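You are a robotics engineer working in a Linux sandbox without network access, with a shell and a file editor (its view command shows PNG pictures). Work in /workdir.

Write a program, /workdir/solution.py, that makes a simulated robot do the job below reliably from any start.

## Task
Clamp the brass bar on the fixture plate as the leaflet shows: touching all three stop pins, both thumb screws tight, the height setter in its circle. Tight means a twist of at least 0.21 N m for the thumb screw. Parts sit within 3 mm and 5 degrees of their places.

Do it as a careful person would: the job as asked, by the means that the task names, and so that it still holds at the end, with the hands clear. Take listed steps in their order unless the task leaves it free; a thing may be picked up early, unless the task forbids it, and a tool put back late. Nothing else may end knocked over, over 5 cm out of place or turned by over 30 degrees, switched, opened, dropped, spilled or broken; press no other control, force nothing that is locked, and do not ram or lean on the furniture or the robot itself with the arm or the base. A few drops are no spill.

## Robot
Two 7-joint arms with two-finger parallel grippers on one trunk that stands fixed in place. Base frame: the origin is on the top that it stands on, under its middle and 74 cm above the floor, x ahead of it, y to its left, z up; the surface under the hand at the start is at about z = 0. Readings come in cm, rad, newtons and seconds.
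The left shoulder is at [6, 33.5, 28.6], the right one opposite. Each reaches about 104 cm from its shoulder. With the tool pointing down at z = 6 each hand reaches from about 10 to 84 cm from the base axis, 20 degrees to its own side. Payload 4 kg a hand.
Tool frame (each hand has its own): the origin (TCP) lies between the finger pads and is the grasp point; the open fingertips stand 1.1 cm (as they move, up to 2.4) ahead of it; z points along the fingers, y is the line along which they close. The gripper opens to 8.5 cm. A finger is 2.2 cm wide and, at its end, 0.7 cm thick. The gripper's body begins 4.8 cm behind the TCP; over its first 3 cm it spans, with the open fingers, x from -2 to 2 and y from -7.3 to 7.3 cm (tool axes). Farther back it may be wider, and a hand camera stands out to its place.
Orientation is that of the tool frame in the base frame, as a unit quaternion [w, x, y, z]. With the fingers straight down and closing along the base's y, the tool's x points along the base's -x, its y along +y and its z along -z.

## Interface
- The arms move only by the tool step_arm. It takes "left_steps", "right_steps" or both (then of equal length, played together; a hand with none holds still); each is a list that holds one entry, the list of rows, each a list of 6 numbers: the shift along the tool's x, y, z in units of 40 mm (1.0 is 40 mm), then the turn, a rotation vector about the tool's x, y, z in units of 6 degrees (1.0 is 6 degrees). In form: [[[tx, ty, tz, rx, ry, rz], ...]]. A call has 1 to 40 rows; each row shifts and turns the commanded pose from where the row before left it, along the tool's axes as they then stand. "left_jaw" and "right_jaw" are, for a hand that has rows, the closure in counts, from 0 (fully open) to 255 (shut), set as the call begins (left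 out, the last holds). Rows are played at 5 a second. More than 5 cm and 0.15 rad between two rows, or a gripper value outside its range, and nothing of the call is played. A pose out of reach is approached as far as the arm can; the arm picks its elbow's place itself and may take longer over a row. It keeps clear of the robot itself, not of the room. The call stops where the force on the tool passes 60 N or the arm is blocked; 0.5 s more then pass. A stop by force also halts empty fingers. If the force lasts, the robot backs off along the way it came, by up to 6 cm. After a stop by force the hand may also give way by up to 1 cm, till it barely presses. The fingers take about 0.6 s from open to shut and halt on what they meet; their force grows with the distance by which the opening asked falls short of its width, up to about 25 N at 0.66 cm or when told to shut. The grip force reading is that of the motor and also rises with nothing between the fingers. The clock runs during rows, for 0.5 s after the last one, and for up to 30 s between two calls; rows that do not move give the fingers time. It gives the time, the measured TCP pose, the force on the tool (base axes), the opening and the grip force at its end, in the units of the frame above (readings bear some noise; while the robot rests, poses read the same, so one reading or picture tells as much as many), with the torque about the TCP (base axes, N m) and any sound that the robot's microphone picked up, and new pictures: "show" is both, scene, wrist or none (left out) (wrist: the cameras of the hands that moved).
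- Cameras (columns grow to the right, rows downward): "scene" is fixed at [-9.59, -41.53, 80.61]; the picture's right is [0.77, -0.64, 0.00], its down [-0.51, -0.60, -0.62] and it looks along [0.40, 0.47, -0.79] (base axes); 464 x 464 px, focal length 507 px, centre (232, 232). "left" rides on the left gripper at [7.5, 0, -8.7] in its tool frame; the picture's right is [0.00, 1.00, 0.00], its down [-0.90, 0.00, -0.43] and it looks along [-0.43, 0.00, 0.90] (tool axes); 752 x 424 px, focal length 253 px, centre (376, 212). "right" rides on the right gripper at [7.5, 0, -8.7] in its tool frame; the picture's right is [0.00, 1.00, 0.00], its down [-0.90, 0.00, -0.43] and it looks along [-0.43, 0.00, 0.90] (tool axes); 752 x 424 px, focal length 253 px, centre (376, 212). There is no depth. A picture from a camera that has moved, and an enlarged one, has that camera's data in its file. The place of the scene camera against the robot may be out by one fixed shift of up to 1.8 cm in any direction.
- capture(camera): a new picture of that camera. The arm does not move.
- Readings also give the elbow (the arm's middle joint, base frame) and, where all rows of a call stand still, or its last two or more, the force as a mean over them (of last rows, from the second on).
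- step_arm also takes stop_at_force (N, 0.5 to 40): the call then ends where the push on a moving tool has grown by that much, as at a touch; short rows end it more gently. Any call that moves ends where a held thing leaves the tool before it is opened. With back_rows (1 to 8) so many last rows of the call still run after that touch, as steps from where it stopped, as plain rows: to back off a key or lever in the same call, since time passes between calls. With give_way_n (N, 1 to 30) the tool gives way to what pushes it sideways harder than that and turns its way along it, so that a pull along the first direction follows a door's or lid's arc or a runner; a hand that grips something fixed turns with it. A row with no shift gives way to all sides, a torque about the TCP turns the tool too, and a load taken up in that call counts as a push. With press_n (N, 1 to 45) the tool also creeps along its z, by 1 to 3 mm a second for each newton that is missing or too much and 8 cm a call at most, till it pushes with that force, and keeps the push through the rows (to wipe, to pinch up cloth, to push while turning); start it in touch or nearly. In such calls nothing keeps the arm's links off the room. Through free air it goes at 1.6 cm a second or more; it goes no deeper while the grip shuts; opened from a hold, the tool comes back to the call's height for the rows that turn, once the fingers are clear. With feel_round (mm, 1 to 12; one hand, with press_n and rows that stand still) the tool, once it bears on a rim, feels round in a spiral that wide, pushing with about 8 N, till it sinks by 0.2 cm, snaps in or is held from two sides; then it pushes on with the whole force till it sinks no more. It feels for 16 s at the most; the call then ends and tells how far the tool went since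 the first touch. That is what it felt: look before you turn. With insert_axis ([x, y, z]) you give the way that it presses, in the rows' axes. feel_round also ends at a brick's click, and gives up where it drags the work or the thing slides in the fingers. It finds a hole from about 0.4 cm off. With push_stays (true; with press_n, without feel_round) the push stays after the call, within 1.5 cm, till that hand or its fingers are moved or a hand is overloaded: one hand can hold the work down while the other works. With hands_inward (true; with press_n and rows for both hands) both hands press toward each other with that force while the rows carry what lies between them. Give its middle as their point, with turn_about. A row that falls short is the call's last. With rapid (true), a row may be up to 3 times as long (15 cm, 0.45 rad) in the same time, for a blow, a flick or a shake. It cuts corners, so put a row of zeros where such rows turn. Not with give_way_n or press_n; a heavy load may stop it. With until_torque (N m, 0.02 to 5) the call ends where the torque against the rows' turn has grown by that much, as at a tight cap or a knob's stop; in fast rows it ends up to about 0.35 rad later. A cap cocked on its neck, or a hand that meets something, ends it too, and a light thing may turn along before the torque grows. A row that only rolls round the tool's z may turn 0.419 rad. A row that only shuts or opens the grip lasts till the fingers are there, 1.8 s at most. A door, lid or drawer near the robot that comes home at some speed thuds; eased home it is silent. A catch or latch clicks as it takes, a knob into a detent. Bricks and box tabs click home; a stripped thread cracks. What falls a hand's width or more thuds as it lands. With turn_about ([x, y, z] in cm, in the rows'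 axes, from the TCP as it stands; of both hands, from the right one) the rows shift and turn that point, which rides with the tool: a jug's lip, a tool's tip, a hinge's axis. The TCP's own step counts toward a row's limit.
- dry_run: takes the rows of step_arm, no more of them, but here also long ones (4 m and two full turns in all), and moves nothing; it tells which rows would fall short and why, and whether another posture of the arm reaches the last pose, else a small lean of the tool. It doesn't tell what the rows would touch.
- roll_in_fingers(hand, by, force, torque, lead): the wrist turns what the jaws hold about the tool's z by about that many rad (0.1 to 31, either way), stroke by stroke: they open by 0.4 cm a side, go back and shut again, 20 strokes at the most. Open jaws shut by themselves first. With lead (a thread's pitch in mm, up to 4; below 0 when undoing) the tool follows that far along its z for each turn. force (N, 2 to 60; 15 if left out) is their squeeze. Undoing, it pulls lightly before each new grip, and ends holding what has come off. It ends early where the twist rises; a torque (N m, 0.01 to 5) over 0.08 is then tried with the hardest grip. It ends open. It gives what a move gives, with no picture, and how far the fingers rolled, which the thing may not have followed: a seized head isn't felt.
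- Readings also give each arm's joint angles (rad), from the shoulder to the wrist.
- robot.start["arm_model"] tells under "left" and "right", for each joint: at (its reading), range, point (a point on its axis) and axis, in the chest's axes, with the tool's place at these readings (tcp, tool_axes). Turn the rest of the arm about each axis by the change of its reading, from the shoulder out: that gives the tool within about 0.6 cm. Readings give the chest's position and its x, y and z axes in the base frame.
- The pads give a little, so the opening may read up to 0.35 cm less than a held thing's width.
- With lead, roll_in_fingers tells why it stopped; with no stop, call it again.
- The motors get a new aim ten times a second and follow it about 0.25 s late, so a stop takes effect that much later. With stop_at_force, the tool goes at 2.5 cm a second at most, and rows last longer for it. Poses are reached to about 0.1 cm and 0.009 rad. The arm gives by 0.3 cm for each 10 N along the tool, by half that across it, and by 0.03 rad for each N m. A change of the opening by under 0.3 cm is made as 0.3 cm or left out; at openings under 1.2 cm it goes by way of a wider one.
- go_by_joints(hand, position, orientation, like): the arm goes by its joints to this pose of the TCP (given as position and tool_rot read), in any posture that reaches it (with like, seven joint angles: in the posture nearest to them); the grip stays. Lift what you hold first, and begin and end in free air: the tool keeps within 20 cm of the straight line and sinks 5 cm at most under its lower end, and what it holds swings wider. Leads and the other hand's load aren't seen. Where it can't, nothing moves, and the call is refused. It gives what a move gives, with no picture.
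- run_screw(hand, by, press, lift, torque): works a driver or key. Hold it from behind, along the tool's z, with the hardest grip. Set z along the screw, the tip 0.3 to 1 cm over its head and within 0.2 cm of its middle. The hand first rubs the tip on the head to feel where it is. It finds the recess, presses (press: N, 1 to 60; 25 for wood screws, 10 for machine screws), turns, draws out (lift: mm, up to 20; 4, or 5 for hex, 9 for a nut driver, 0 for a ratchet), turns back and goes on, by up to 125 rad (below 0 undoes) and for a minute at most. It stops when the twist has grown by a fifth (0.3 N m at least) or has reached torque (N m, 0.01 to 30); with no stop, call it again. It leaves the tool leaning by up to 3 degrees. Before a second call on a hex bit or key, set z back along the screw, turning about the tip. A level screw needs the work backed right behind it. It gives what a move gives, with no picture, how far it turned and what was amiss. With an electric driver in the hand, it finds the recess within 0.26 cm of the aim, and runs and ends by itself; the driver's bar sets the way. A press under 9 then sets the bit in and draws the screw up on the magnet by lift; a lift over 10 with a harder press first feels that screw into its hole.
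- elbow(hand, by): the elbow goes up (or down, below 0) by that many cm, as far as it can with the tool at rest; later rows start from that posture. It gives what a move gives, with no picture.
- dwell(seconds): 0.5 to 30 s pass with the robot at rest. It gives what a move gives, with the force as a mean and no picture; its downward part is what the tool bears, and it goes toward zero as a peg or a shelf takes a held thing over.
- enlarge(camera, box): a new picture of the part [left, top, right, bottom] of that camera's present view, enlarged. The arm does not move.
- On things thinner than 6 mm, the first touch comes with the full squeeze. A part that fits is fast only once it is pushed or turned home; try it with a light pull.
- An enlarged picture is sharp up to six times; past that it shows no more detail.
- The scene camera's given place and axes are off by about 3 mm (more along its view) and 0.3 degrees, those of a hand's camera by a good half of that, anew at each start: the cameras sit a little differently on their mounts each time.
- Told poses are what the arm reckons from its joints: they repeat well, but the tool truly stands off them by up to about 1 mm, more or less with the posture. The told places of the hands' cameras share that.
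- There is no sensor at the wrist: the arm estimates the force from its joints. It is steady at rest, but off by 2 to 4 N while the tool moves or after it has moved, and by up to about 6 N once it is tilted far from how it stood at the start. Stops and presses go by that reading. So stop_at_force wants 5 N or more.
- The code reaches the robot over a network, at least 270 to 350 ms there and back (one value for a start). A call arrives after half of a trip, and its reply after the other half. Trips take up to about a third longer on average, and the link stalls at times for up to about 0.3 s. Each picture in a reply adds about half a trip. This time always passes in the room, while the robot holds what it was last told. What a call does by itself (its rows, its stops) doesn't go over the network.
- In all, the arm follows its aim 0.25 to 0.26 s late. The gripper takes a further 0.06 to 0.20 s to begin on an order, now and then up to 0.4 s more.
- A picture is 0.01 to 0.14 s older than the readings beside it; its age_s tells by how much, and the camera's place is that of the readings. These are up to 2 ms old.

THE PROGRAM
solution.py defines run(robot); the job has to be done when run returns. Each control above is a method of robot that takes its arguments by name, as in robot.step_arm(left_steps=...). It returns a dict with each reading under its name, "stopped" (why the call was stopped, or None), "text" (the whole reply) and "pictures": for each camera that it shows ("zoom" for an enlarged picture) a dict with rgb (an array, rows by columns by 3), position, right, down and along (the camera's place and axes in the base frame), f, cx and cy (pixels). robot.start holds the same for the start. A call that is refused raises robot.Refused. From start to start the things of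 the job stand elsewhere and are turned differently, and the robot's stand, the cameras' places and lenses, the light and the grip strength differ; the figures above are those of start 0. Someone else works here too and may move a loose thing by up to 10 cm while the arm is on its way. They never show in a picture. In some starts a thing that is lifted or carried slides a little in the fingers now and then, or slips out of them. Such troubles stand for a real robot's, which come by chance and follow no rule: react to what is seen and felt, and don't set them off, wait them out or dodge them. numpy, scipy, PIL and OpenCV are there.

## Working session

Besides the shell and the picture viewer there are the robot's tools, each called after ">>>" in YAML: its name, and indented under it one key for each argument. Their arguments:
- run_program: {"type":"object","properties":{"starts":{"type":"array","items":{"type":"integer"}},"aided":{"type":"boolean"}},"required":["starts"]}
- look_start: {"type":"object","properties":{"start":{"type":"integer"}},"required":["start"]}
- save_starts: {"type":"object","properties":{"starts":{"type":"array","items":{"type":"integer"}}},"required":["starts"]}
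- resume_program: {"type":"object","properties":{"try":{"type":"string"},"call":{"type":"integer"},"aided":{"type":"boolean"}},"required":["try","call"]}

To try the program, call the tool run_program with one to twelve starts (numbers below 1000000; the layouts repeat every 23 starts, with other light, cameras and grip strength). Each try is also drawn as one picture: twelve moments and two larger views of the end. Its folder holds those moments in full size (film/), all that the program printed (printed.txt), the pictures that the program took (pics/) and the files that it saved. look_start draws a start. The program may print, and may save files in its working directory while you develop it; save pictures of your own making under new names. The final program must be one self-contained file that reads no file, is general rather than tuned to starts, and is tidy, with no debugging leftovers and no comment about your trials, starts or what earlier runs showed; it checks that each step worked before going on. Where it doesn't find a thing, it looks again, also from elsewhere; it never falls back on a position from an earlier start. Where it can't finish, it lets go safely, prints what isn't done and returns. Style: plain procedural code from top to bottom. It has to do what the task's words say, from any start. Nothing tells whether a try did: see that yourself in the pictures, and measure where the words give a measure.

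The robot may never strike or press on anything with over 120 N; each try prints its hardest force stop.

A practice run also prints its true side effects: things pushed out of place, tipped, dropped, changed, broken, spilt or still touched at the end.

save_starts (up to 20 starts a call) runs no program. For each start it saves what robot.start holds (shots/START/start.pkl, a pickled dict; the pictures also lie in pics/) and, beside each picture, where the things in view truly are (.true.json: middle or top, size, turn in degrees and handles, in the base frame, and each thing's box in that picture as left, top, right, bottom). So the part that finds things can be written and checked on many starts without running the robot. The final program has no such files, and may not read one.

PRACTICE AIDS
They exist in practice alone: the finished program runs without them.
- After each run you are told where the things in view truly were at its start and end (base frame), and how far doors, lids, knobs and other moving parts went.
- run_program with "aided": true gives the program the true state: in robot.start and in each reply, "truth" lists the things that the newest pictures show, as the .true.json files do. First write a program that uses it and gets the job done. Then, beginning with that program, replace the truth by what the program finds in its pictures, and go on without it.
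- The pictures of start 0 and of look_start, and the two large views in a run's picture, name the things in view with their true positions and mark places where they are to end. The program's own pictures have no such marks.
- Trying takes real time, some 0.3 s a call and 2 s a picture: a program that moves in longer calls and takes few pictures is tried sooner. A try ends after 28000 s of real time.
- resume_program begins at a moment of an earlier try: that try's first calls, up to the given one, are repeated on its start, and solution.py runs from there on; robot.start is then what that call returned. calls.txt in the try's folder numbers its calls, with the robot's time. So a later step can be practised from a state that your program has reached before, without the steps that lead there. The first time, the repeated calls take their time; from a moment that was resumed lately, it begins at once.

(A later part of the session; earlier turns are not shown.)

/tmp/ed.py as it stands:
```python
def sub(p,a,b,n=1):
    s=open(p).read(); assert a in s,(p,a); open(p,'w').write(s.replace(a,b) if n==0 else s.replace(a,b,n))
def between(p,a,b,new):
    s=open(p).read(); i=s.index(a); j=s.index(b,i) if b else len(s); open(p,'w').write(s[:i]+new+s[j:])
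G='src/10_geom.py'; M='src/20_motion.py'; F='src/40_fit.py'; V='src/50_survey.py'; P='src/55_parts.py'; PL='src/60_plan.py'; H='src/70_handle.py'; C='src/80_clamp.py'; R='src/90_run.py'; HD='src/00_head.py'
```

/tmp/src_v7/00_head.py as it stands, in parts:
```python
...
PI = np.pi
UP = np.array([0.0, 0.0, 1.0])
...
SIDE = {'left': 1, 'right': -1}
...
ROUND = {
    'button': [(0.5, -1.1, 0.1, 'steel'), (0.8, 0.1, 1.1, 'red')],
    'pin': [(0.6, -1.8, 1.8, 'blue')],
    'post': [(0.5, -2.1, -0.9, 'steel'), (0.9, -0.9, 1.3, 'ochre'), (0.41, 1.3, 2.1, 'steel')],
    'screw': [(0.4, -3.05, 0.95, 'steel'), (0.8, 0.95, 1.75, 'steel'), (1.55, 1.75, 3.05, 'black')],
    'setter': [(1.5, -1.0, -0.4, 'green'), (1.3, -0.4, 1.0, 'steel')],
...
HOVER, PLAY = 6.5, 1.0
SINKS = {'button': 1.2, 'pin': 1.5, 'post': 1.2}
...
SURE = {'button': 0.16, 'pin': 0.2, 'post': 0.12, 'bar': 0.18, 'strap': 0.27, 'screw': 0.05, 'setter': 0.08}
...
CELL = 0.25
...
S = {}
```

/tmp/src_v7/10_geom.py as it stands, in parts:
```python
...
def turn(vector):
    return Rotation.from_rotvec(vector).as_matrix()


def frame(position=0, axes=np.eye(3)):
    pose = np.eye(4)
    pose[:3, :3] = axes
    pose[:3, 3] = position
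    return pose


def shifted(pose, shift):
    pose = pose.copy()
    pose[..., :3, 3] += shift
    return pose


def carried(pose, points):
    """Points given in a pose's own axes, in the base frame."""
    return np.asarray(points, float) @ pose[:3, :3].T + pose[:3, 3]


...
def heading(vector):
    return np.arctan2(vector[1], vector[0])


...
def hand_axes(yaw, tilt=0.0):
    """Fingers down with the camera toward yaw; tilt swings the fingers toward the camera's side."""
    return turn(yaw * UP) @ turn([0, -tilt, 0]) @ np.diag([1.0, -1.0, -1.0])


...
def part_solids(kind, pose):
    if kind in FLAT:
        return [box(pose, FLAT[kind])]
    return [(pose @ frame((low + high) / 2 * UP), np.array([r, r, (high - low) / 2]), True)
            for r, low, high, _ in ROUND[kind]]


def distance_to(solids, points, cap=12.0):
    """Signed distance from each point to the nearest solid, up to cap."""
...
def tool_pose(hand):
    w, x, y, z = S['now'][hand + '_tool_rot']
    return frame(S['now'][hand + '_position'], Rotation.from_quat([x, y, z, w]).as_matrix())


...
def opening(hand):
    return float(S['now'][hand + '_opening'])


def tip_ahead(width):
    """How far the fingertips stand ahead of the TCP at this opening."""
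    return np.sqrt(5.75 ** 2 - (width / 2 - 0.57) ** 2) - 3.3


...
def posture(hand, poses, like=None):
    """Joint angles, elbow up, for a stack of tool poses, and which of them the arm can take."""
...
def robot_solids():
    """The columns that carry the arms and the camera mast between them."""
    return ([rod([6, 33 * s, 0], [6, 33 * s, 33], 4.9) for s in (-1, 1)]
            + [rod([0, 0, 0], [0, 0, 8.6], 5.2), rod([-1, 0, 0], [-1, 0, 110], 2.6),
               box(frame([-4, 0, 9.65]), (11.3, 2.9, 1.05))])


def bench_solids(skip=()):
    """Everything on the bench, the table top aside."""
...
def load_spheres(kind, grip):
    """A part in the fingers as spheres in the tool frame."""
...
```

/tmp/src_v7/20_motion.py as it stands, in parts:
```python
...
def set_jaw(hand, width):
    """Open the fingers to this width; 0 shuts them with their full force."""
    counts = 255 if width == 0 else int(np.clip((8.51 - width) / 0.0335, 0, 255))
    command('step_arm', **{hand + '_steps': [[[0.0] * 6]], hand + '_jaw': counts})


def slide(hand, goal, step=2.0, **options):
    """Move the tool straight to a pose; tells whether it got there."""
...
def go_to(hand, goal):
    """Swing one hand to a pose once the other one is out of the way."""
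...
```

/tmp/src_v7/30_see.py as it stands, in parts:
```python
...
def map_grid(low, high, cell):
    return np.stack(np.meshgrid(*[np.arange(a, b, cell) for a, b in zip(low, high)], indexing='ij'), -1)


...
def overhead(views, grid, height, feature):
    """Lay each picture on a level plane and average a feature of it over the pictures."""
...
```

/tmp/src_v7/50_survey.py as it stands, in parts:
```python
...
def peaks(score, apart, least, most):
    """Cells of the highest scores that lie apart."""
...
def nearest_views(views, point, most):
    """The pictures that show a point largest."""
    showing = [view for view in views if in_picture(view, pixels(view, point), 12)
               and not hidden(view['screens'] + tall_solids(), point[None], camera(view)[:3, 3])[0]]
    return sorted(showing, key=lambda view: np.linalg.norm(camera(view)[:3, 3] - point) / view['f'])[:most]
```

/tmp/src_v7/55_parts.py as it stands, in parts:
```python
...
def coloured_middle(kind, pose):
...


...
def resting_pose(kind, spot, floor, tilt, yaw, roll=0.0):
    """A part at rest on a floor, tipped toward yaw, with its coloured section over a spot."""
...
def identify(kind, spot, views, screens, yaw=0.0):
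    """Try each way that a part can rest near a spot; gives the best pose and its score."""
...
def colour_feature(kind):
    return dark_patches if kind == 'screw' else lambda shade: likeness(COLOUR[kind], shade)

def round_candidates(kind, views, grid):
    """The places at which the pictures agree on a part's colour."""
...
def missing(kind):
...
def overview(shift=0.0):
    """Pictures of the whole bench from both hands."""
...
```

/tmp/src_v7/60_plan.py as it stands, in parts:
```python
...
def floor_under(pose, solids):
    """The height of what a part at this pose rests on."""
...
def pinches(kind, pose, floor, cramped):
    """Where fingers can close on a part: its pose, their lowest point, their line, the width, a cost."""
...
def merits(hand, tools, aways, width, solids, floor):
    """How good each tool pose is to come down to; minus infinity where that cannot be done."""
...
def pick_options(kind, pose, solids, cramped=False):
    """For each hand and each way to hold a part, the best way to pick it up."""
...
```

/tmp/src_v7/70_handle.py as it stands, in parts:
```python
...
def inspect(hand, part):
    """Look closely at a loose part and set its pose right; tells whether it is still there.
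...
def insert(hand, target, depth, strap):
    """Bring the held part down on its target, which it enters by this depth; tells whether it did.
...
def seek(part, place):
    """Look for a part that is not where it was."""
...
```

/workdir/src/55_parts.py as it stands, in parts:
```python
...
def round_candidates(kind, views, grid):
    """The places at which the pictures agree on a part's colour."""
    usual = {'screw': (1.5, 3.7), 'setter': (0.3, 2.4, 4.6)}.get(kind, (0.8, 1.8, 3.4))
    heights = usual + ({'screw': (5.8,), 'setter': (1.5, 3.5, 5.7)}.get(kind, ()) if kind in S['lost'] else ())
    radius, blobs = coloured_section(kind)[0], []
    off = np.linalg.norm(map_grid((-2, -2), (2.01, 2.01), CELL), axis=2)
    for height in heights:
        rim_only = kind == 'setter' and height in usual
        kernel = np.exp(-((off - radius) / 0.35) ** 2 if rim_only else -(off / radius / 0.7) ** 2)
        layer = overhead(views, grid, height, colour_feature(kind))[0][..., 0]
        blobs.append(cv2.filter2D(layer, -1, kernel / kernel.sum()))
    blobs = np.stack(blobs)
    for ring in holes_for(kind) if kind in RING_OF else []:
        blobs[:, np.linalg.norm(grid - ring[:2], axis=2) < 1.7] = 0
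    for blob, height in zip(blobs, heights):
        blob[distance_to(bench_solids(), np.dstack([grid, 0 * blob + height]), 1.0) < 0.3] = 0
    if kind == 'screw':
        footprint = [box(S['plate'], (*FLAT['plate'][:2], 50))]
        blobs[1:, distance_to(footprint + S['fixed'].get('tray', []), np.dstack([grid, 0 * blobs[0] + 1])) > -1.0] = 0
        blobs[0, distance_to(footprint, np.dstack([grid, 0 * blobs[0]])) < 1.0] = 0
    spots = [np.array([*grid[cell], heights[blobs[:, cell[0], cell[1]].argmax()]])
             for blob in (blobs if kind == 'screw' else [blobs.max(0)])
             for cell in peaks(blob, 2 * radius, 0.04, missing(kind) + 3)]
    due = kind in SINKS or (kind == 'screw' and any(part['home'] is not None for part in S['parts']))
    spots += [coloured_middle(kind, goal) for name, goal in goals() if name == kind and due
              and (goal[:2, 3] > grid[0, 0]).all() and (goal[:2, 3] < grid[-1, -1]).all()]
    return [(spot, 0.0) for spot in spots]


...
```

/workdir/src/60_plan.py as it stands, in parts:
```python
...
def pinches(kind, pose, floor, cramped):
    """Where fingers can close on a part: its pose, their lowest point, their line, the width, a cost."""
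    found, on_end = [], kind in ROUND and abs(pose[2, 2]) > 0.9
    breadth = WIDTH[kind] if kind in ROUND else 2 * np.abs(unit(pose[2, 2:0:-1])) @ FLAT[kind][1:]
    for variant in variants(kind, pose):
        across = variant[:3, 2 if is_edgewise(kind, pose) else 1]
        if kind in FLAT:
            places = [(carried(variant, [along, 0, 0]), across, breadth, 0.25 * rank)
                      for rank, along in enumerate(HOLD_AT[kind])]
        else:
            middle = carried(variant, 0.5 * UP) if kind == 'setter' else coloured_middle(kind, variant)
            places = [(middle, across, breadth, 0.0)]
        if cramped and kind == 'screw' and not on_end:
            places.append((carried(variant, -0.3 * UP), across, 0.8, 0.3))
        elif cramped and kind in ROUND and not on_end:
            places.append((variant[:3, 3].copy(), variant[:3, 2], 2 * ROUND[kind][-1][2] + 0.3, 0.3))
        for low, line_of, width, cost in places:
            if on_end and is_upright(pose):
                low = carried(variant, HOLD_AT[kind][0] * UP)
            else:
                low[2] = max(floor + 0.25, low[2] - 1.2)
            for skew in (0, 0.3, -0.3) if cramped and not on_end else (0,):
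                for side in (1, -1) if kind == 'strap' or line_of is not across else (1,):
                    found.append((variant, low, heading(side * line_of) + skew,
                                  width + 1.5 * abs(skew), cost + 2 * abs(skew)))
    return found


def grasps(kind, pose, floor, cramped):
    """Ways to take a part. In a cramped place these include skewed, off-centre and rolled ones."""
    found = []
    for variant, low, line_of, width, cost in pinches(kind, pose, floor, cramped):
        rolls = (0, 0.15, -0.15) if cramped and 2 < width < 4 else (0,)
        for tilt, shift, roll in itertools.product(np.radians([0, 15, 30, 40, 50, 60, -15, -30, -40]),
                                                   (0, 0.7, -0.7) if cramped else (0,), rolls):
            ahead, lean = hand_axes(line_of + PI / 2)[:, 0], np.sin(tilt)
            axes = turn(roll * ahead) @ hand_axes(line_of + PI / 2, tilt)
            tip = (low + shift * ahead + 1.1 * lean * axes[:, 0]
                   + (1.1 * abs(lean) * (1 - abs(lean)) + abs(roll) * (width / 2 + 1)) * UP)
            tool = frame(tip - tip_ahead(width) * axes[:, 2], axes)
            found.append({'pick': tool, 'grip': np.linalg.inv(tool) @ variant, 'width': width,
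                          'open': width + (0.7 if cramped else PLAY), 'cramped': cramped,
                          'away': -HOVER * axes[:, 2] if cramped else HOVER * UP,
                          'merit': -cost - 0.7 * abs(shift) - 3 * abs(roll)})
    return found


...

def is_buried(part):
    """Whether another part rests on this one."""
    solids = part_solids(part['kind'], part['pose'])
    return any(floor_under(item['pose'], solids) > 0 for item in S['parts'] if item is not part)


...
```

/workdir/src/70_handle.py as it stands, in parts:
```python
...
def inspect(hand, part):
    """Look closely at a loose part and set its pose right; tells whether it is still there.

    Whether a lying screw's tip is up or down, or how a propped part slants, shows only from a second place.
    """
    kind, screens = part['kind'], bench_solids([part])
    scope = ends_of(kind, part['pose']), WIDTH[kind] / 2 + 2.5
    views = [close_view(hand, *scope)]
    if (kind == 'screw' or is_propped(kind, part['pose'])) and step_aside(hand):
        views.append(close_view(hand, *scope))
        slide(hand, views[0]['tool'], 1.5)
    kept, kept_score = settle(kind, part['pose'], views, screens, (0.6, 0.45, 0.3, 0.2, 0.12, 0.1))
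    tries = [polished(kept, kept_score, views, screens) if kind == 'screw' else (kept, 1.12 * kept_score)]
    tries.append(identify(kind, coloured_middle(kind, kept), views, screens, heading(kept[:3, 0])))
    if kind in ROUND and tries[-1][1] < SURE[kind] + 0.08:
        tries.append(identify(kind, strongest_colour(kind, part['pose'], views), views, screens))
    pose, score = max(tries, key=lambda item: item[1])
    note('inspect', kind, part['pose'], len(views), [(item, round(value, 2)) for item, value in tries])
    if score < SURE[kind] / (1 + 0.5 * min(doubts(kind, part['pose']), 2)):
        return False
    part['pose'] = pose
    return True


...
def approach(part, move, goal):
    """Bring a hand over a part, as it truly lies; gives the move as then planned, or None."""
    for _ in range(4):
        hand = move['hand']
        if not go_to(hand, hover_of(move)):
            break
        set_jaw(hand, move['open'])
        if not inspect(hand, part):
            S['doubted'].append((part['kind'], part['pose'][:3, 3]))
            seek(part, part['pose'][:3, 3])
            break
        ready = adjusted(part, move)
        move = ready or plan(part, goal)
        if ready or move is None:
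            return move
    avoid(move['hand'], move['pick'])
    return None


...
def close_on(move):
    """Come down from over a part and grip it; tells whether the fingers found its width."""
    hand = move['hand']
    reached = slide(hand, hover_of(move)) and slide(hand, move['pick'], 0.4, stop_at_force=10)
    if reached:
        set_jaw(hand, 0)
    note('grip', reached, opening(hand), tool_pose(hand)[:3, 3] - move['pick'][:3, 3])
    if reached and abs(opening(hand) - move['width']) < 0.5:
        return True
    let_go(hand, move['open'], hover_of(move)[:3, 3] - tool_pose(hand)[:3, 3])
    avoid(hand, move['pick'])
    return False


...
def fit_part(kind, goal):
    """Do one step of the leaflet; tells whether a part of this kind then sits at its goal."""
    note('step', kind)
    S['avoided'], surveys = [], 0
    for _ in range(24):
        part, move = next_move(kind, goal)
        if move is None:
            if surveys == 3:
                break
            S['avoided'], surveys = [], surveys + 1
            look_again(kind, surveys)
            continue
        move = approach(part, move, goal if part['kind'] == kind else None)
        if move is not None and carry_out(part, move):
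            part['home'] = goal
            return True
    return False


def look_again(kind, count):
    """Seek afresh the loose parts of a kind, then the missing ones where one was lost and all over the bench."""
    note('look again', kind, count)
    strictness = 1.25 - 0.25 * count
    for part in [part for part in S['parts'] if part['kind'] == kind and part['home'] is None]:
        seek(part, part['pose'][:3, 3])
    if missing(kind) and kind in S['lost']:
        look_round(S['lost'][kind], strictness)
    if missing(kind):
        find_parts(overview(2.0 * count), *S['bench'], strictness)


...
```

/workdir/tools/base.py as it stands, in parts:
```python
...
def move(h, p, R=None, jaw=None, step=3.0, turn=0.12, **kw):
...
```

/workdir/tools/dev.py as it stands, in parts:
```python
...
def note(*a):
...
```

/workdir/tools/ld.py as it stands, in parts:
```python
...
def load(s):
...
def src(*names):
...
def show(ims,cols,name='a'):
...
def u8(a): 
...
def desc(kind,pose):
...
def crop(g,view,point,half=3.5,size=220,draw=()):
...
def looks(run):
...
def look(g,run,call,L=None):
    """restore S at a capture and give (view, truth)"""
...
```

```bash
cd /workdir; cat tools/pics.py; for s in 114 115; do ls runs/032_start$s/pics | grep png | tail -32 | tr '\n' ' '; echo; done; cat runs/032_start114/pics/$(ls runs/032_start114/pics | grep json | tail -1); sed -n '160,197p' runs/032_start114/calls.txt | awk '{printf "%s:%s ",$1,$4}'; echo;  sed -n '140,177p' runs/032_start115/calls.txt | awk '{printf "%s:%s ",$1,$4}'
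```

```text
import sys; sys.path.insert(0,'/workdir/tools')
from ld import *
g=src(); g['note']=lambda *a:None; globals().update(g)
run=sys.argv[1]
L=looks(run); print(sorted(L))
ims=[]
for c in (map(int,sys.argv[2:]) if len(sys.argv)>2 else sorted(L)):
    v,t=look(g,run,c,L); ims.append(cv2.resize(v['rgb'][::-1,::-1],(564,318),interpolation=cv2.INTER_AREA))
    cv2.putText(ims[-1],str(c),(5,20),0,.7,(255,0,0),2)
show(ims,3)
141_zoom.png 144_zoom.png 150_zoom.png 153_zoom.png 160_zoom.png 162_zoom.png 168_zoom.png 172_zoom.png 179_zoom.png 181_zoom.png 187_zoom.png 190_zoom.png 197_zoom.png 199_zoom.png 205_zoom.png 209_zoom.png 215_right.png 217_right.png 221_zoom.png 230_zoom.png 233_zoom.png 241_zoom.png 250_zoom.png 252_right.png 254_right.png 258_zoom.png 260_right.png 262_right.png 265_zoom.png 267_right.png 270_right.png 273_zoom.png 
125_zoom.png 127_zoom.png 133_zoom.png 137_zoom.png 143_zoom.png 146_zoom.png 152_zoom.png 155_zoom.png 162_zoom.png 164_zoom.png 171_zoom.png 174_zoom.png 180_zoom.png 183_zoom.png 189_zoom.png 194_zoom.png 200_right.png 203_right.png 206_zoom.png 212_zoom.png 214_zoom.png 220_zoom.png 222_zoom.png 228_zoom.png 231_right.png 233_right.png 236_zoom.png 245_zoom.png 247_right.png 249_right.png 250_right.png 253_right.png 
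{"position": [26.98, 16.76, 17.61], "right": [0.974, -0.2265, 0.0012], "down": [-0.205, -0.8792, 0.4301], "along": [-0.0964, -0.4192, -0.9028], "f": 1011.6, "cx": 380.0, "cy": 212.0, "age_s": 0.049}160:go_by_joints 161:step_arm 162:enlarge 163:step_arm 164:step_arm 165:step_arm 166:step_arm 167:go_by_joints 168:enlarge 169:step_arm 170:enlarge 171:step_arm 172:step_arm 173:step_arm 174:step_arm 175:step_arm 176:enlarge 177:go_by_joints 178:step_arm 179:enlarge 180:step_arm 181:step_arm 182:step_arm 183:step_arm 184:go_by_joints 185:capture 186:go_by_joints 187:capture 188:go_by_joints 189:step_arm 190:enlarge 191:step_arm 192:step_arm 193:step_arm 194:step_arm 195:step_arm 196:go_by_joints 197:step_arm 
140:step_arm 141:step_arm 142:step_arm 143:step_arm 144:enlarge 145:go_by_joints 146:step_arm 147:enlarge 148:step_arm 149:step_arm 150:step_arm 151:step_arm 152:go_by_joints 153:enlarge 154:step_arm 155:enlarge 156:step_arm 157:step_arm 158:step_arm 159:step_arm 160:step_arm 161:enlarge 162:go_by_joints 163:go_by_joints 164:step_arm 165:enlarge 166:step_arm 167:step_arm 168:step_arm 169:step_arm 170:go_by_joints 171:capture 172:go_by_joints 173:capture 174:go_by_joints 175:step_arm 176:enlarge 177:step_arm 
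```

```bash
cd /workdir; python3 - <<'E'
import cv2,numpy as np,sys
sys.path.insert(0,'tools'); from ld import show
ims=[]
for s,names in (('114','209_zoom 221_zoom 230_zoom 233_zoom 241_zoom 250_zoom 258_zoom 265_zoom 273_zoom'),('115','189_zoom 194_zoom 206_zoom 228_zoom 236_zoom 245_zoom')):
    for n in names.split():
        im=cv2.resize(cv2.imread(f'runs/032_start{s}/pics/{n}.png')[::-1,::-1,::-1],(500,282),interpolation=cv2.INTER_AREA); cv2.putText(im,s+' '+n,(5,20),0,.6,(255,0,0),2); ims.append(im)
show(ims,3)
E
```

```text
(no output)
```

View /workdir/view/a.png

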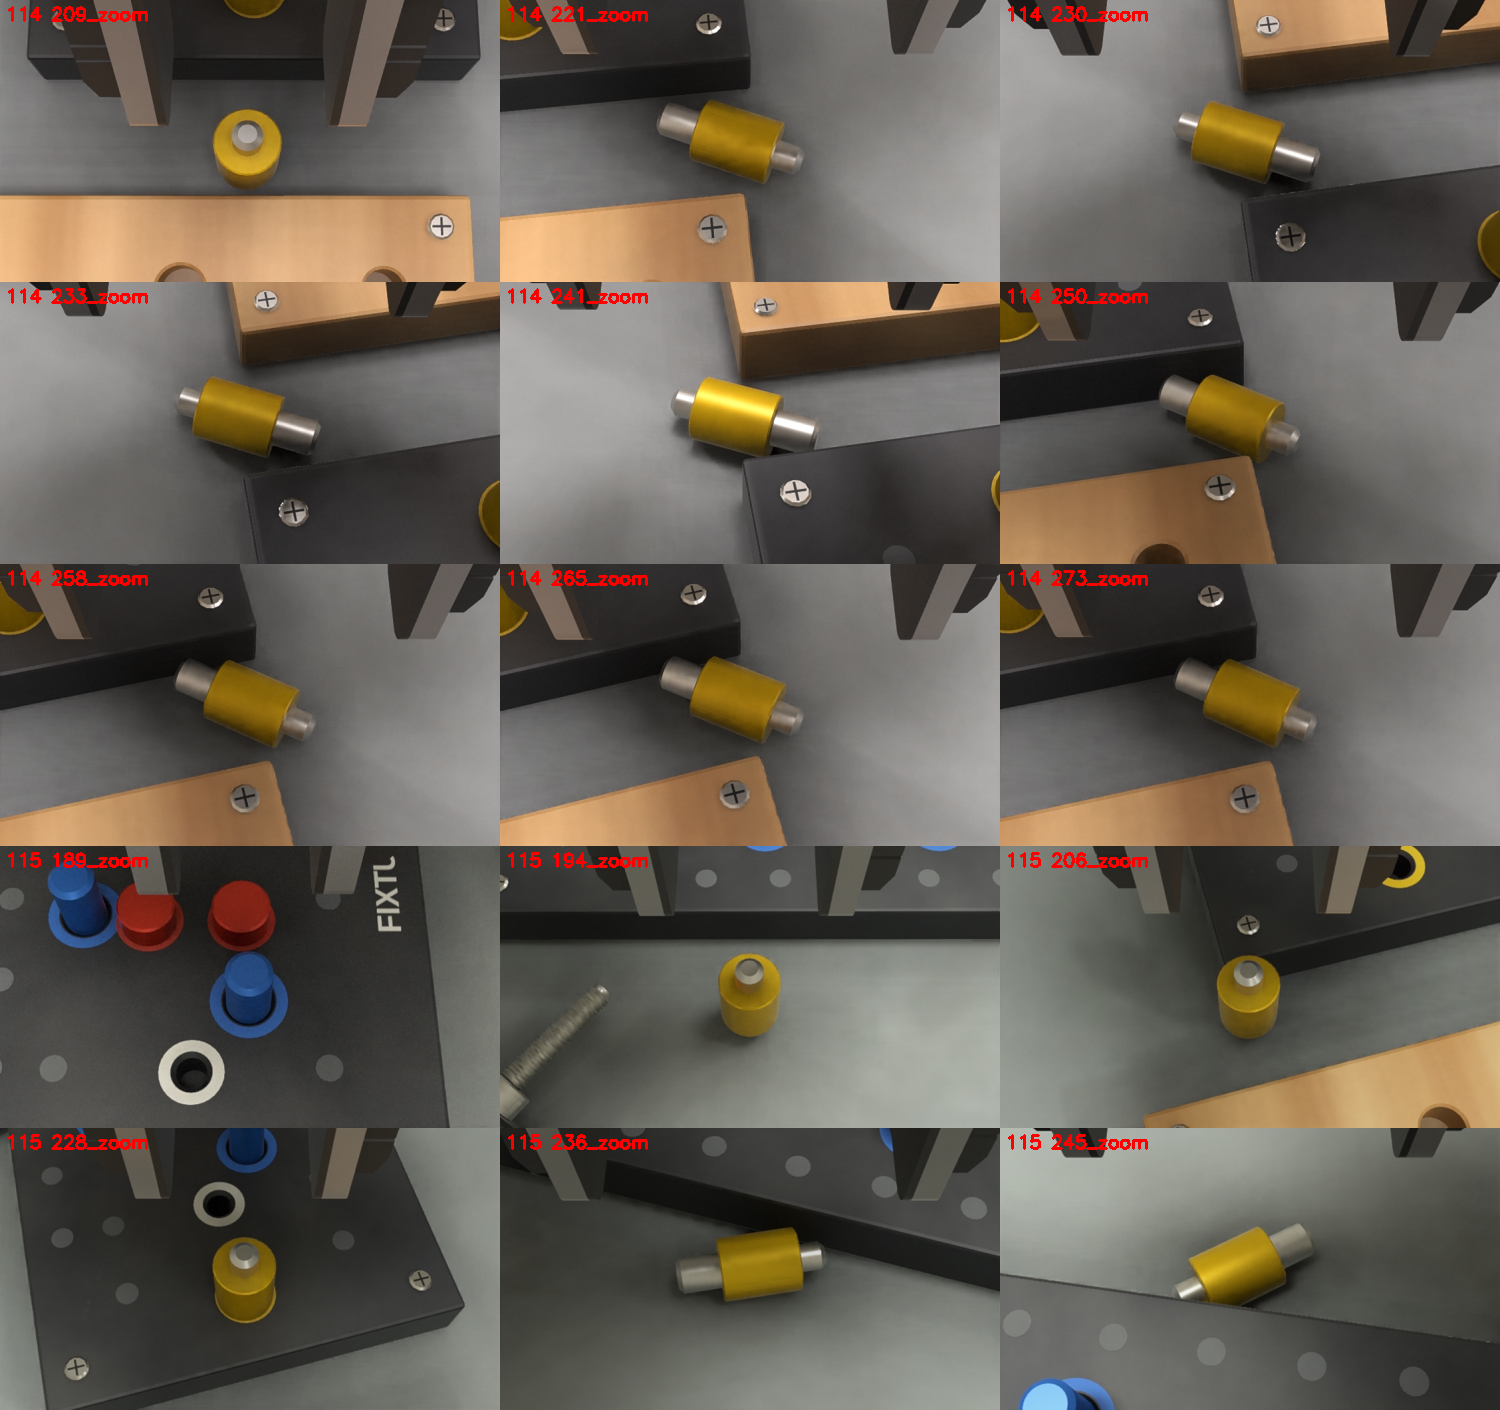

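```bash
cd /workdir; python3 - <<'E'
exec(open('/tmp/ed.py').read())
sub(PL,'''    """Where fingers can close on a part: its pose, their lowest point, their line, the width, a cost."""''','''    """Where fingers can close on a part: its pose, their lowest point, their line, the width, slack, a cost."""''')
sub(PL,'2 * ROUND[kind][-1][2] + 0.3, 0.3))','2 * ROUND[kind][-1][2], 0.3))')
sub(PL,'''                    found.append((variant, low, heading(side * line_of) + skew,
                                  width + 1.5 * abs(skew), cost + 2 * abs(skew)))''','''                    found.append((variant, low, heading(side * line_of) + skew, width,
                                  0.3 * (line_of is not across) + 1.5 * abs(skew), cost + 2 * abs(skew)))''')
sub(PL,'''    for variant, low, line_of, width, cost in pinches(kind, pose, floor, cramped):
''','''    for variant, low, line_of, least, slack, cost in pinches(kind, pose, floor, cramped):
        width = least + slack
''')
sub(PL,"'grip': np.linalg.inv(tool) @ variant, 'width': width,","'grip': np.linalg.inv(tool) @ variant, 'width': width, 'least': least,")
sub(H,"abs(opening(hand) - move['width']) < 0.5:","move['least'] - 0.5 < opening(hand) < move['width'] + 0.5:")
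E
cat > /tmp/u31.py <<'E'
import sys,time,glob; sys.path.insert(0,'tools')
from ld import *
g=src(); g['note']=lambda *a:None; globals().update(g)
run='033_start113'; L=looks(run); ks=[k for k in sorted(L) if k<=32]
views=[look(g,run,k,L)[0] for k in ks]; look(g,run,[k for k in sorted(L) if k>32][0],L)
S['parts']=[p for p in S['parts'] if p['kind'] in('bar','strap','setter','post')]
grid=map_grid(*S['bench'],CELL)
print([np.round(s,1) for s,_ in round_candidates('button',views,grid)])
spot=np.array([40.3,12,0.8])
for h in (0.4,0.8,1.8):
    layer,cnt=overhead(views,grid,h,colour_feature('button')); layer=layer[...,0]
    off = np.linalg.norm(map_grid((-2, -2), (2.01, 2.01), CELL), axis=2); k=np.exp(-(off/0.8/0.7)**2); b=cv2.filter2D(layer,-1,k/k.sum())
    m=np.linalg.norm(grid-spot[:2],axis=2)<1.5; print(h,b[m].max(),cnt[m].max(),[(tuple(grid[c]),round(float(b[c]),2)) for c in peaks(b,1.6,.04,14)])
print(distance_to(bench_solids(),spot[None]))
p,s=identify('button',spot,views,bench_solids()); print(desc('button',p),s)
show([crop(g,v,spot,4,200) for v in nearest_views(views,spot,8)],4)
E
python3 /tmp/u31.py | sed 's/np.float64//g'
```

```text
[array([34.8, 24.8,  1.8]), array([43.8, 26. ,  1.8]), array([39.2, 65.5,  3.4]), array([ -3.5, -42. ,   3.4]), array([-3.8, 41.5,  3.4]), array([-5. , 52.5,  3.4]), array([32.2, 12.2,  2.5]), array([29.6, 12.2,  2.5]), array([30.9,  5.5,  2.5])]
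0.4 0.5981923 7.0 [(((34.75), (25.5)), 0.78), (((32.25), (12.75)), 0.68), (((44.0), (26.5)), 0.68), (((31.0), (6.0)), 0.64), (((29.75), (12.75)), 0.62), (((40.0), (12.0)), 0.6), (((44.25), (28.25)), 0.25), (((31.0), (4.25)), 0.24), (((34.75), (27.25)), 0.24), (((32.25), (11.0)), 0.22), (((29.5), (11.0)), 0.19), (((32.0), (14.5)), 0.19), (((29.5), (14.5)), 0.19), (((-5.0), (64.0)), 0.18)]
0.8 0.52257365 7.0 [(((34.75), (25.25)), 0.88), (((43.75), (26.25)), 0.79), (((32.0), (12.75)), 0.78), (((29.5), (12.75)), 0.76), (((30.75), (6.0)), 0.75), (((40.0), (11.75)), 0.52), (((-5.0), (63.75)), 0.48), (((-5.0), (61.25)), 0.47), (((-5.0), (57.5)), 0.44), (((-5.0), (66.0)), 0.41), (((-5.0), (52.25)), 0.39), (((-5.0), (44.25)), 0.37), (((-5.0), (59.5)), 0.37), (((-5.0), (49.25)), 0.37)]
1.8 0.35208535 7.0 [(((34.75), (24.75)), 0.96), (((43.75), (26.0)), 0.92), (((29.5), (12.5)), 0.88), (((32.0), (12.5)), 0.87), (((30.75), (5.75)), 0.85), (((-5.0), (-42.0)), 0.62), (((-5.0), (60.0)), 0.58), (((-4.5), (62.0)), 0.55), (((-5.0), (41.75)), 0.52), (((-5.0), (7.0)), 0.52), (((-5.0), (50.5)), 0.51), (((-4.75), (40.0)), 0.49), (((-5.0), (-12.25)), 0.48), (((-4.5), (46.25)), 0.48)]
[2.87335912]
button(40.3,12.0,1.1) t180 y-32 0.25955183138694965
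```

View /workdir/view/a.png

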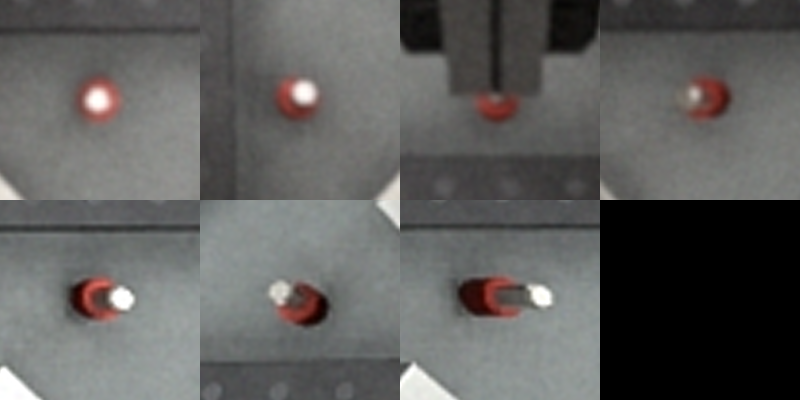

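```bash
cd /workdir; python3 - <<'E'
exec(open('/tmp/ed.py').read())
sub(P,'''    """The places at which the pictures agree on a part's colour."""''','''    """The places at which the pictures agree on a part's colour; long strips of it are the room's."""''')
sub(P,'''    blobs = np.stack(blobs)
''','''    blobs = np.stack(blobs)
    if kind in SINKS:
        blobs -= np.maximum(*[ndimage.grey_opening(blobs, size) for size in ((1, 25, 1), (1, 1, 25))])
''')
sub(P,"peaks(blob, 2 * radius, 0.04, missing(kind) + 3)]","peaks(blob, 2 * radius, 0.04, missing(kind) + (6 if kind in SINKS else 3))]")
sub(H,'''    pose, score = max(tries, key=lambda item: item[1])
    note('inspect\'''','''    if kind in SINKS and tries[-1][1] < 2 * SURE[kind]:
        tries += [identify(kind, coloured_middle(kind, tries[-1][0]) + 0.5 * turn(angle * UP)[:, 0], views, screens)
                  for angle in np.arange(4) * PI / 2]
    pose, score = max(tries, key=lambda item: item[1])
    note('inspect\'''')
E
cat > /tmp/u32.py <<'E'
import sys,time,glob; sys.path.insert(0,'tools')
from ld import *
g=src(); g['note']=lambda *a:None; globals().update(g)
run='033_start113'; L=looks(run)
for c in (185,243,262,270,278):
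    v,t=look(g,run,c,L); g['close_view']=lambda *a:v
    part=[p for p in S['parts'] if p['kind']=='button' and p['home'] is None][0]; was=desc('button',part['pose']); t0=time.time()
    print(c,was,inspect(v['hand'],part),desc('button',part['pose']),round(time.time()-t0,1))
E
cat > /tmp/u33.py <<'E'
import sys,time,glob; sys.path.insert(0,'tools')
from ld import *
g=src(); g['note']=lambda *a:None; globals().update(g)
rng=np.random.default_rng(int(sys.argv[1]))
for run in sys.argv[2:]:
    L=looks(run); look(g,run,[k for k in sorted(L) if k>48][0],L); S['avoided']=[]
    for kind,tilt in (('post',90),('pin',90),('button',90),('screw',90),('strap',0)):
        res=''
        while len(res)<8:
            spot=carried(S['plate'],[rng.uniform(-11,11),rng.uniform(-17,17),0])
            pose=resting_pose(kind,spot,0,np.radians(tilt),rng.uniform(0,2*PI))
            sph=load_spheres(kind,pose)
            solids=[s for grp in S['fixed'].values() for s in grp]+robot_solids()
            gap=(distance_to(solids,sph[:,:3])-sph[:,3]*0.7).min()
            if not 0<gap<0.7: continue
            res+='n' if pick_options(kind,pose,solids) else 'c' if pick_options(kind,pose,solids,True) else '-'
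        print(run,kind,res,flush=True)
E
(python3 /tmp/u31.py | head -1; python3 /tmp/u32.py; timeout 100 python3 /tmp/u33.py 1 033_start114) > /tmp/o1 2>&1 & timeout 120 python3 /tmp/u33.py 2 033_start115 033_start113 > /tmp/o2 2>&1; wait; cat /tmp/o1 /tmp/o2
```

```text
[array([34.8, 24.8,  1.8]), array([43.8, 26. ,  1.8]), array([39.2, 65.5,  3.4]), array([40. , 11.8,  0.8]), array([ -3.2, -42. ,   3.4]), array([ -5. , -42. ,   1.8]), array([34.5, 23. ,  3.4]), array([43. , 24.2,  3.4]), array([ -5. , -40.2,   3.4]), array([32.2, 12.2,  2.5]), array([29.6, 12.2,  2.5]), array([30.9,  5.5,  2.5])]
185 button(40.8,12.0,0.8) t76 y-0 True button(40.2,12.0,1.1) t180 y173 0.3
243 button(33.1,6.1,2.8) t90 y11 True button(32.3,5.9,2.8) t90 y9 3.1
262 button(15.0,3.0,1.1) t0 y-180 True button(15.5,2.0,1.1) t180 y137 1.4
270 button(15.2,2.3,1.1) t0 y-66 True button(15.5,2.0,1.1) t180 y147 1.4
278 button(15.1,2.2,1.1) t0 y-46 True button(15.6,2.0,1.1) t180 y66 0.2
033_start114 post -ccccccc
033_start114 pin cccncnnc
033_start114 button cnnncc-c
033_start114 screw ccccnncc
033_start114 strap -nnnnnnn
033_start115 post ncccc-cc
033_start115 pin c-c-ccnc
033_start115 button ccc-ccc-
033_start115 screw c-nccncc
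033_start115 strap nccnnnnn
033_start113 post nncccccc
033_start113 pin ncnnccnc
033_start113 button cc-cc-cc
033_start113 screw n--cc--c
033_start113 strap nn-nnnnn
```

```bash
cd /workdir; cat > /tmp/u34.py <<'E'
import sys,time,glob; sys.path.insert(0,'tools')
from ld import *
g=src(); g['note']=lambda *a:None; globals().update(g)
rng=np.random.default_rng(int(sys.argv[1])); bad=[]
for run in sys.argv[2:]:
    L=looks(run); look(g,run,[k for k in sorted(L) if k>48][0],L); S['avoided']=[]
    for kind,tilt in (('post',90),('pin',90),('button',90),('screw',90),('strap',0)):
        res=''
        while len(res)<20:
            spot=carried(S['plate'],[rng.uniform(-11,11),rng.uniform(-17,17),0])
            pose=resting_pose(kind,spot,0,np.radians(tilt),rng.uniform(0,2*PI))
            pts=[]
            for p,h,rd in part_solids(kind,pose):
                a=np.arange(12)*PI/6
                pts+=list(carried(p,[(h[0]*np.cos(t),h[0]*np.sin(t),z*h[2]) for t in a for z in(-1,1)] if rd else np.array([*itertools.product(np.linspace(-1,1,7),(-1,1),(-1,1))])*h))
            solids=[s for grp in S['fixed'].values() for s in grp]+robot_solids()
            gap=distance_to(solids,np.array(pts)).min()
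            if not 0<gap<0.7: continue
            res+='n' if pick_options(kind,pose,solids) else 'c' if pick_options(kind,pose,solids,True) else '-'
            if res[-1]=='-': bad.append((run,kind,pose))
        print(run,kind,res,flush=True)
pickle.dump(bad,open(f'/tmp/bad{sys.argv[1]}.pkl','wb'))
E
timeout 200 python3 /tmp/u34.py 1 033_start114 031_start101 > /tmp/o1 2>&1 & timeout 200 python3 /tmp/u34.py 2 033_start115 033_start113 > /tmp/o2 2>&1; wait; cat /tmp/o1 /tmp/o2; cat > /tmp/u35.py <<'E'
import sys,time,glob; sys.path.insert(0,'tools')
from ld import *
g=src(); g['note']=lambda *a:None; globals().update(g)
bad=sum([pickle.load(open(f'/tmp/bad{i}.pkl','rb')) for i in (1,2)],[]); ims=[]; last=None
for run,kind,pose in bad:
    if run!=last: L=looks(run); look(g,run,[k for k in sorted(L) if k>48][0],L); S['avoided']=[]; last=run
    grid=map_grid(pose[:2,3]-8,pose[:2,3]+8,0.1); solids=[s for grp in S['fixed'].values() for s in grp]+robot_solids()
    a=distance_to(solids,np.dstack([grid,0*grid[...,0]+1]))<0; b=distance_to(part_solids(kind,pose),np.dstack([grid,0*grid[...,0]+pose[2,3]]))<0
    im=u8(np.dstack([.3+.7*b,.3+.4*a,.3+0*a])).copy(); ok=bool(pick_options(kind,pose,solids,True))
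    cv2.putText(im,kind+(' OK' if ok else ''),(3,14),0,.5,(255,255,255),1); im[0]=0; im[:,0]=0; ims.append(im)
show(ims,9); print(len(bad))
E
python3 /tmp/u35.py
```

```text
033_start114 post -cccccccnncccncnnccc
033_start114 pin cncc-ccnn-cccccccccc
033_start114 button ccc--ccnn-cc-cc-cccc
033_start114 screw n-ccccccc-nnn-cccncn
033_start114 strap -nnnnnnccnnnnnnnnnnn
031_start101 post nccncnccc-cnncnnnnnc
031_start101 pin ccccccnccnncccc-nnnc
031_start101 button cccccccccc-cnc--ccnc
031_start101 screw cncc-ccccc-cncnc-cc-
031_start101 strap nncncnnncn-nccnnnncn
033_start115 post ncccnc-ccc-cccnccccc
033_start115 pin cccncc-ccncn-ccnncnn
033_start115 button nccc-ncccc-ncnccccnc
033_start115 screw cccccncncnc-cccccc-c
033_start115 strap nnnn--nnnn--cnncnnnn
033_start113 post c-cc-nccnccccnccnnnn
033_start113 pin cnccccccccncnnccncnc
033_start113 button cccncccccccccccccc-c
033_start113 screw c-ccc-ccncnc-ncc--c-
033_start113 strap n--cnnn-ncncnn-nn-nn
Traceback (most recent call last):
  File "/tmp/u35.py", line 11, in <module>
    show(ims,9); print(len(bad))
    ~~~~^^^^^^^
  File "/workdir/tools/ld.py", line 28, in show
    cv2.imwrite(f'/workdir/view/{name}.png',np.vstack([np.hstack(ims[i:i+cols]) for i in range(0,len(ims),cols)])[...,::-1])
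                                                       ~~~~~~~~~^^^^^^^^^^^^^^^
    return _nx.concatenate(arrs, 1, dtype=dtype, casting=casting)
           ~~~~~~~~~~~~~~~^^^^^^^^^^^^^^^^^^^^^^^^^^^^^^^^^^^^^^^
ValueError: all the input array dimensions except for the concatenation axis must match exactly, but along dimension 0, the array at index 0 has size 161 and the array at index 1 has size 160
```

View /workdir/view/a.png

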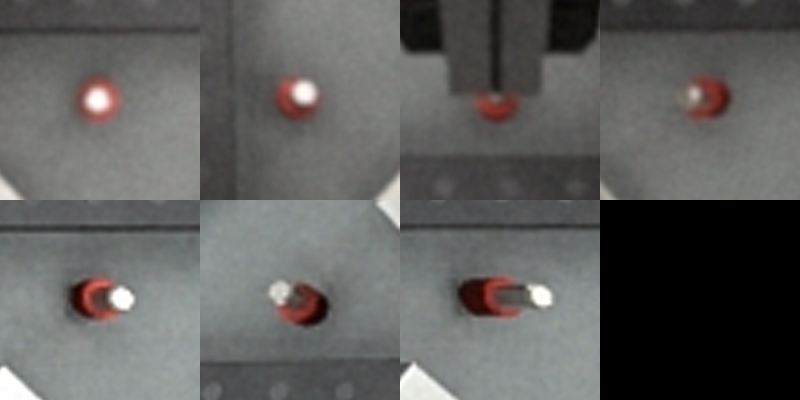

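```bash
cd /workdir; sed -i 's/ims.append(im)$/ims.append(im[:160,:160])/' /tmp/u35.py; python3 /tmp/u35.py
```

```text
48
```

View /workdir/view/a.png

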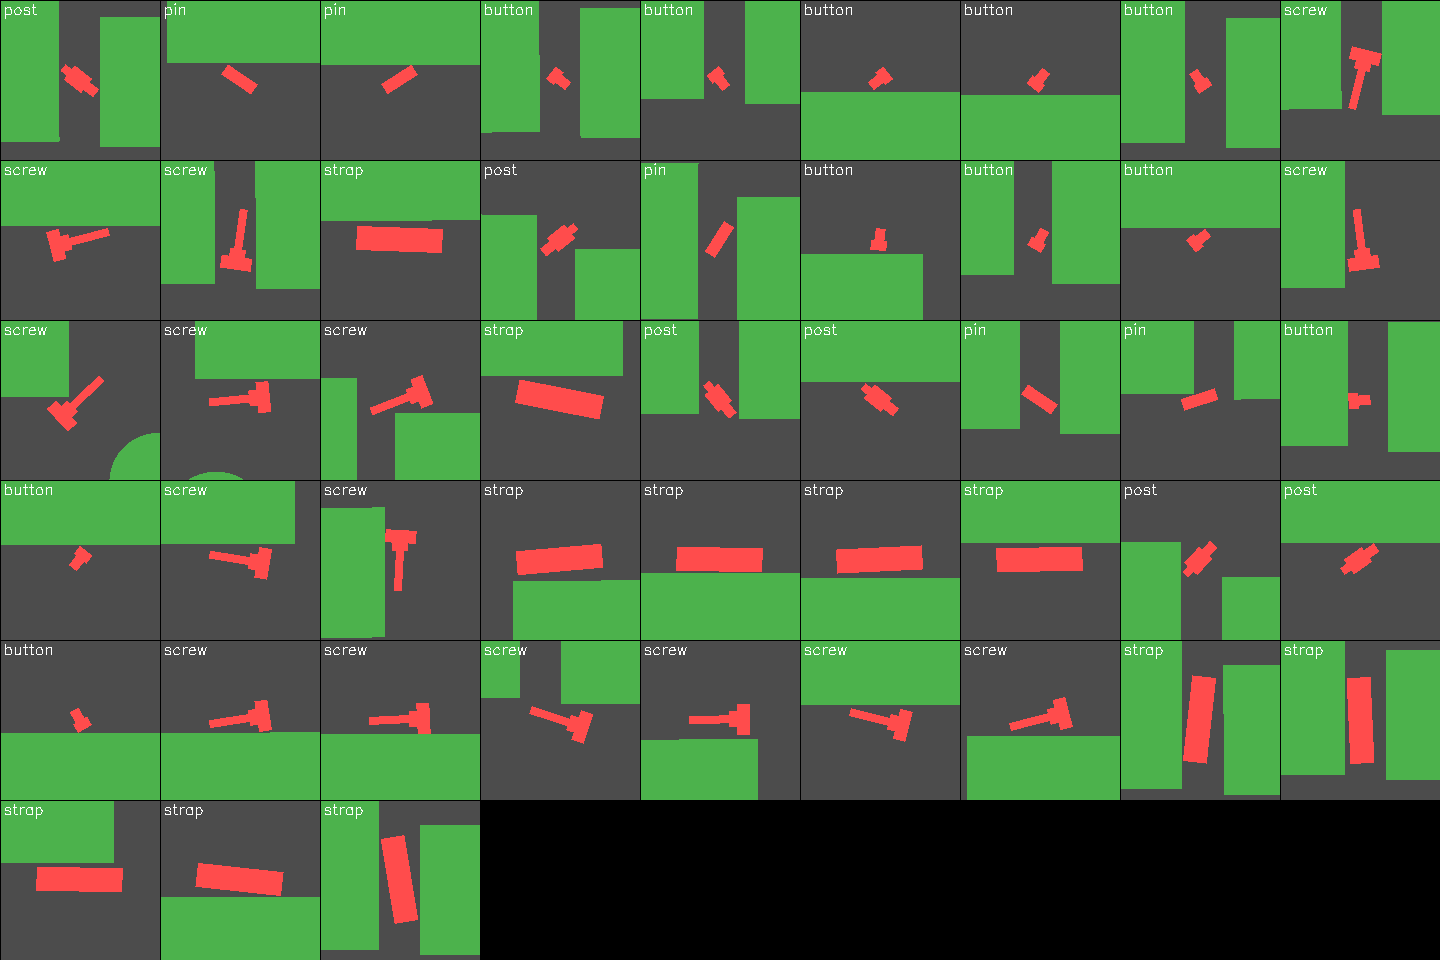

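```bash
cd /workdir; python3 - <<'E'
exec(open('/tmp/ed.py').read())
sub(PL,'''def is_buried(part):''','''def strokes(part):
    """Ways for shut fingers to push a part along the bench into more room, best first: hand, start and shift."""
    middle, solids = part['pose'][:3, 3], bench_solids([part])
    body, lengths, found = load_spheres(part['kind'], part['pose']), np.arange(0, 14, 0.5), []
    for yaw in np.arange(0, 2 * PI, PI / 12):
        way, across = turn(yaw * UP)[:, :2].T
        room = (distance_to(solids, body[:, :3] + lengths[:, None, None] * way, 6.0) - body[:, 3]).min(1)
        free = np.logical_and.accumulate((room > room[0] - 0.25) & (middle[0] + lengths * way[0] > 0))
        gain = np.where(free & (lengths > 2), np.minimum(room, 3.5) - 0.1 * lengths, -np.inf)
        if not np.isfinite(gain.max()):
            continue
        behind = ((body[:, :3] - middle) @ way - body[:, 3]).min() - 1.6
        shift, tools, costs = (lengths[gain.argmax()] + 0.8) * way, [], []
        for aside, spin, tilt in itertools.product((0, 0.5, -0.5, 1, -1), np.arange(4) * PI / 2, (0, 0.4, -0.4)):
            tip = (middle + behind * way + aside * across) * [1, 1, 0] + (0.3 + 1.1 * abs(tilt)) * UP
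            axes = hand_axes(yaw + spin, tilt)
            tools.append(frame(tip - tip_ahead(0) * axes[:, 2], axes))
            costs.append(1.2 * abs(aside) + abs(tilt))
        tools = np.array(tools)
        for hand in SIDE:
            merit = np.min([merits(hand, shifted(tools, share * shift), HOVER * UP, 0, solids, 0)
                            for share in (0, 0.25, 0.5, 0.75, 1)], 0)
            merit[np.abs(posture(hand, tools)[0] - posture(hand, shifted(tools, shift))[0]).max(1) > 0.8] = -np.inf
            merit = 0.3 * merit - costs + gain.max()
            found += [(merit.max(), hand, tools[merit.argmax()], shift)] * int(np.isfinite(merit.max()))
    return [stroke[1:] for stroke in sorted(found, key=lambda item: -item[0])]


def is_buried(part):''')
sub(H,'''def look_again(kind, count):''','''def sweep(part, first):
    """Push a part that the fingers cannot get round into the open; gives about where it then lies."""
    place = part['pose'][:3, 3]
    on_bench = floor_under(part['pose'], bench_solids([part])) == 0
    for hand, tool, shift in strokes(part)[first:first + 4] if on_bench else []:
        note('sweep', part['kind'], part['pose'], hand, tool, shift)
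        set_jaw(hand, 0)
        if go_to(hand, shifted(tool, HOVER * UP)):
            if slide(hand, tool, 0.4, stop_at_force=10):
                slide(hand, shifted(tool, shift), 0.4, stop_at_force=10)
            slide(hand, shifted(tool_pose(hand), HOVER * UP), 1.2)
            return place + shift / 2
    return place


def look_again(kind, count):''')
sub(H,'''    """Seek afresh the loose parts of a kind, then the missing ones where one was lost and all over the bench."""''','''    """Seek afresh the loose parts of a kind, then the missing ones where one was lost and all over the bench.

    From the second time on, the loose ones are first pushed out of where they are stuck.
    """''')
sub(H,"    strictness = 1.25 - 0.25 * count\n","    strictness = max(1.25 - 0.25 * count, 0.5)\n")
sub(H,"""        seek(part, part['pose'][:3, 3])
    if missing(kind) and""","""        if any(part is item for item in S['parts']):
            seek(part, sweep(part, 2 * (count % 2)) if count > 1 else part['pose'][:3, 3])
    if missing(kind) and""")
sub(H,"overview(2.0 * count)","overview(2.0 * (count % 4))")
sub(H,"if surveys == 3:","if surveys == 5:")
sub(H,"""    for _ in range(24):
        part, move""","""    for _ in range(30):
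        part, move""")
E
cat > /tmp/u36.py <<'E'
import sys,time,glob; sys.path.insert(0,'tools')
from ld import *
g=src(); g['note']=lambda *a:None; globals().update(g)
n=sys.argv[1]; bad=pickle.load(open(f'/tmp/bad{n}.pkl','rb')); ims=[]; last=None; T=[]
for run,kind,pose in bad:
    if run!=last: L=looks(run); look(g,run,[k for k in sorted(L) if k>48][0],L); S['avoided']=[]; S['parts']=[]; last=run
    t0=time.time(); st=strokes({'kind':kind,'pose':pose}); T.append(time.time()-t0)
    grid=map_grid(pose[:2,3]-8,pose[:2,3]+8,0.1)[:160,:160]; solids=bench_solids()
    a=distance_to(solids,np.dstack([grid,0*grid[...,0]+1]))<0; b=distance_to(part_solids(kind,pose),np.dstack([grid,0*grid[...,0]+pose[2,3]]))<0
    im=u8(np.dstack([.3+.7*b,.3+.4*a,.3+0*a])).copy()
    px=lambda p:tuple(int(v) for v in (159-(p[1::-1]-grid[0,0][::-1])/0.1))
    for i,col in ((2,(90,90,255)),(0,(255,255,0))):
        if len(st)>i:
            hand,tool,shift=st[i]; tip=carried(tool,tip_ahead(0)*UP)
            cv2.polylines(im,[np.array([px(carried(tool,[1.1*x,1.35*y,tip_ahead(0)])) for x,y in((1,1),(1,-1),(-1,-1),(-1,1))])],True,col,1); cv2.arrowedLine(im,px(tip),px(tip+shift),col,1)
    cv2.putText(im,kind+' %d'%len(st),(3,14),0,.5,(255,255,255),1); im[0]=0; im[:,0]=0; ims.append(im)
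pickle.dump(ims,open(f'/tmp/ims{n}.pkl','wb')); print(np.mean(T),max(T))
E
timeout 250 python3 /tmp/u36.py 1 & timeout 250 python3 /tmp/u36.py 2; wait; python3 -c "
import sys; sys.path.insert(0,'tools')
from ld import *
show(sum([pickle.load(open(f'/tmp/ims{i}.pkl','rb')) for i in (1,2)],[]),9)"
```

```text
0.4952688325535167 0.8103897571563721
0.590245430286114 0.8395206928253174
```

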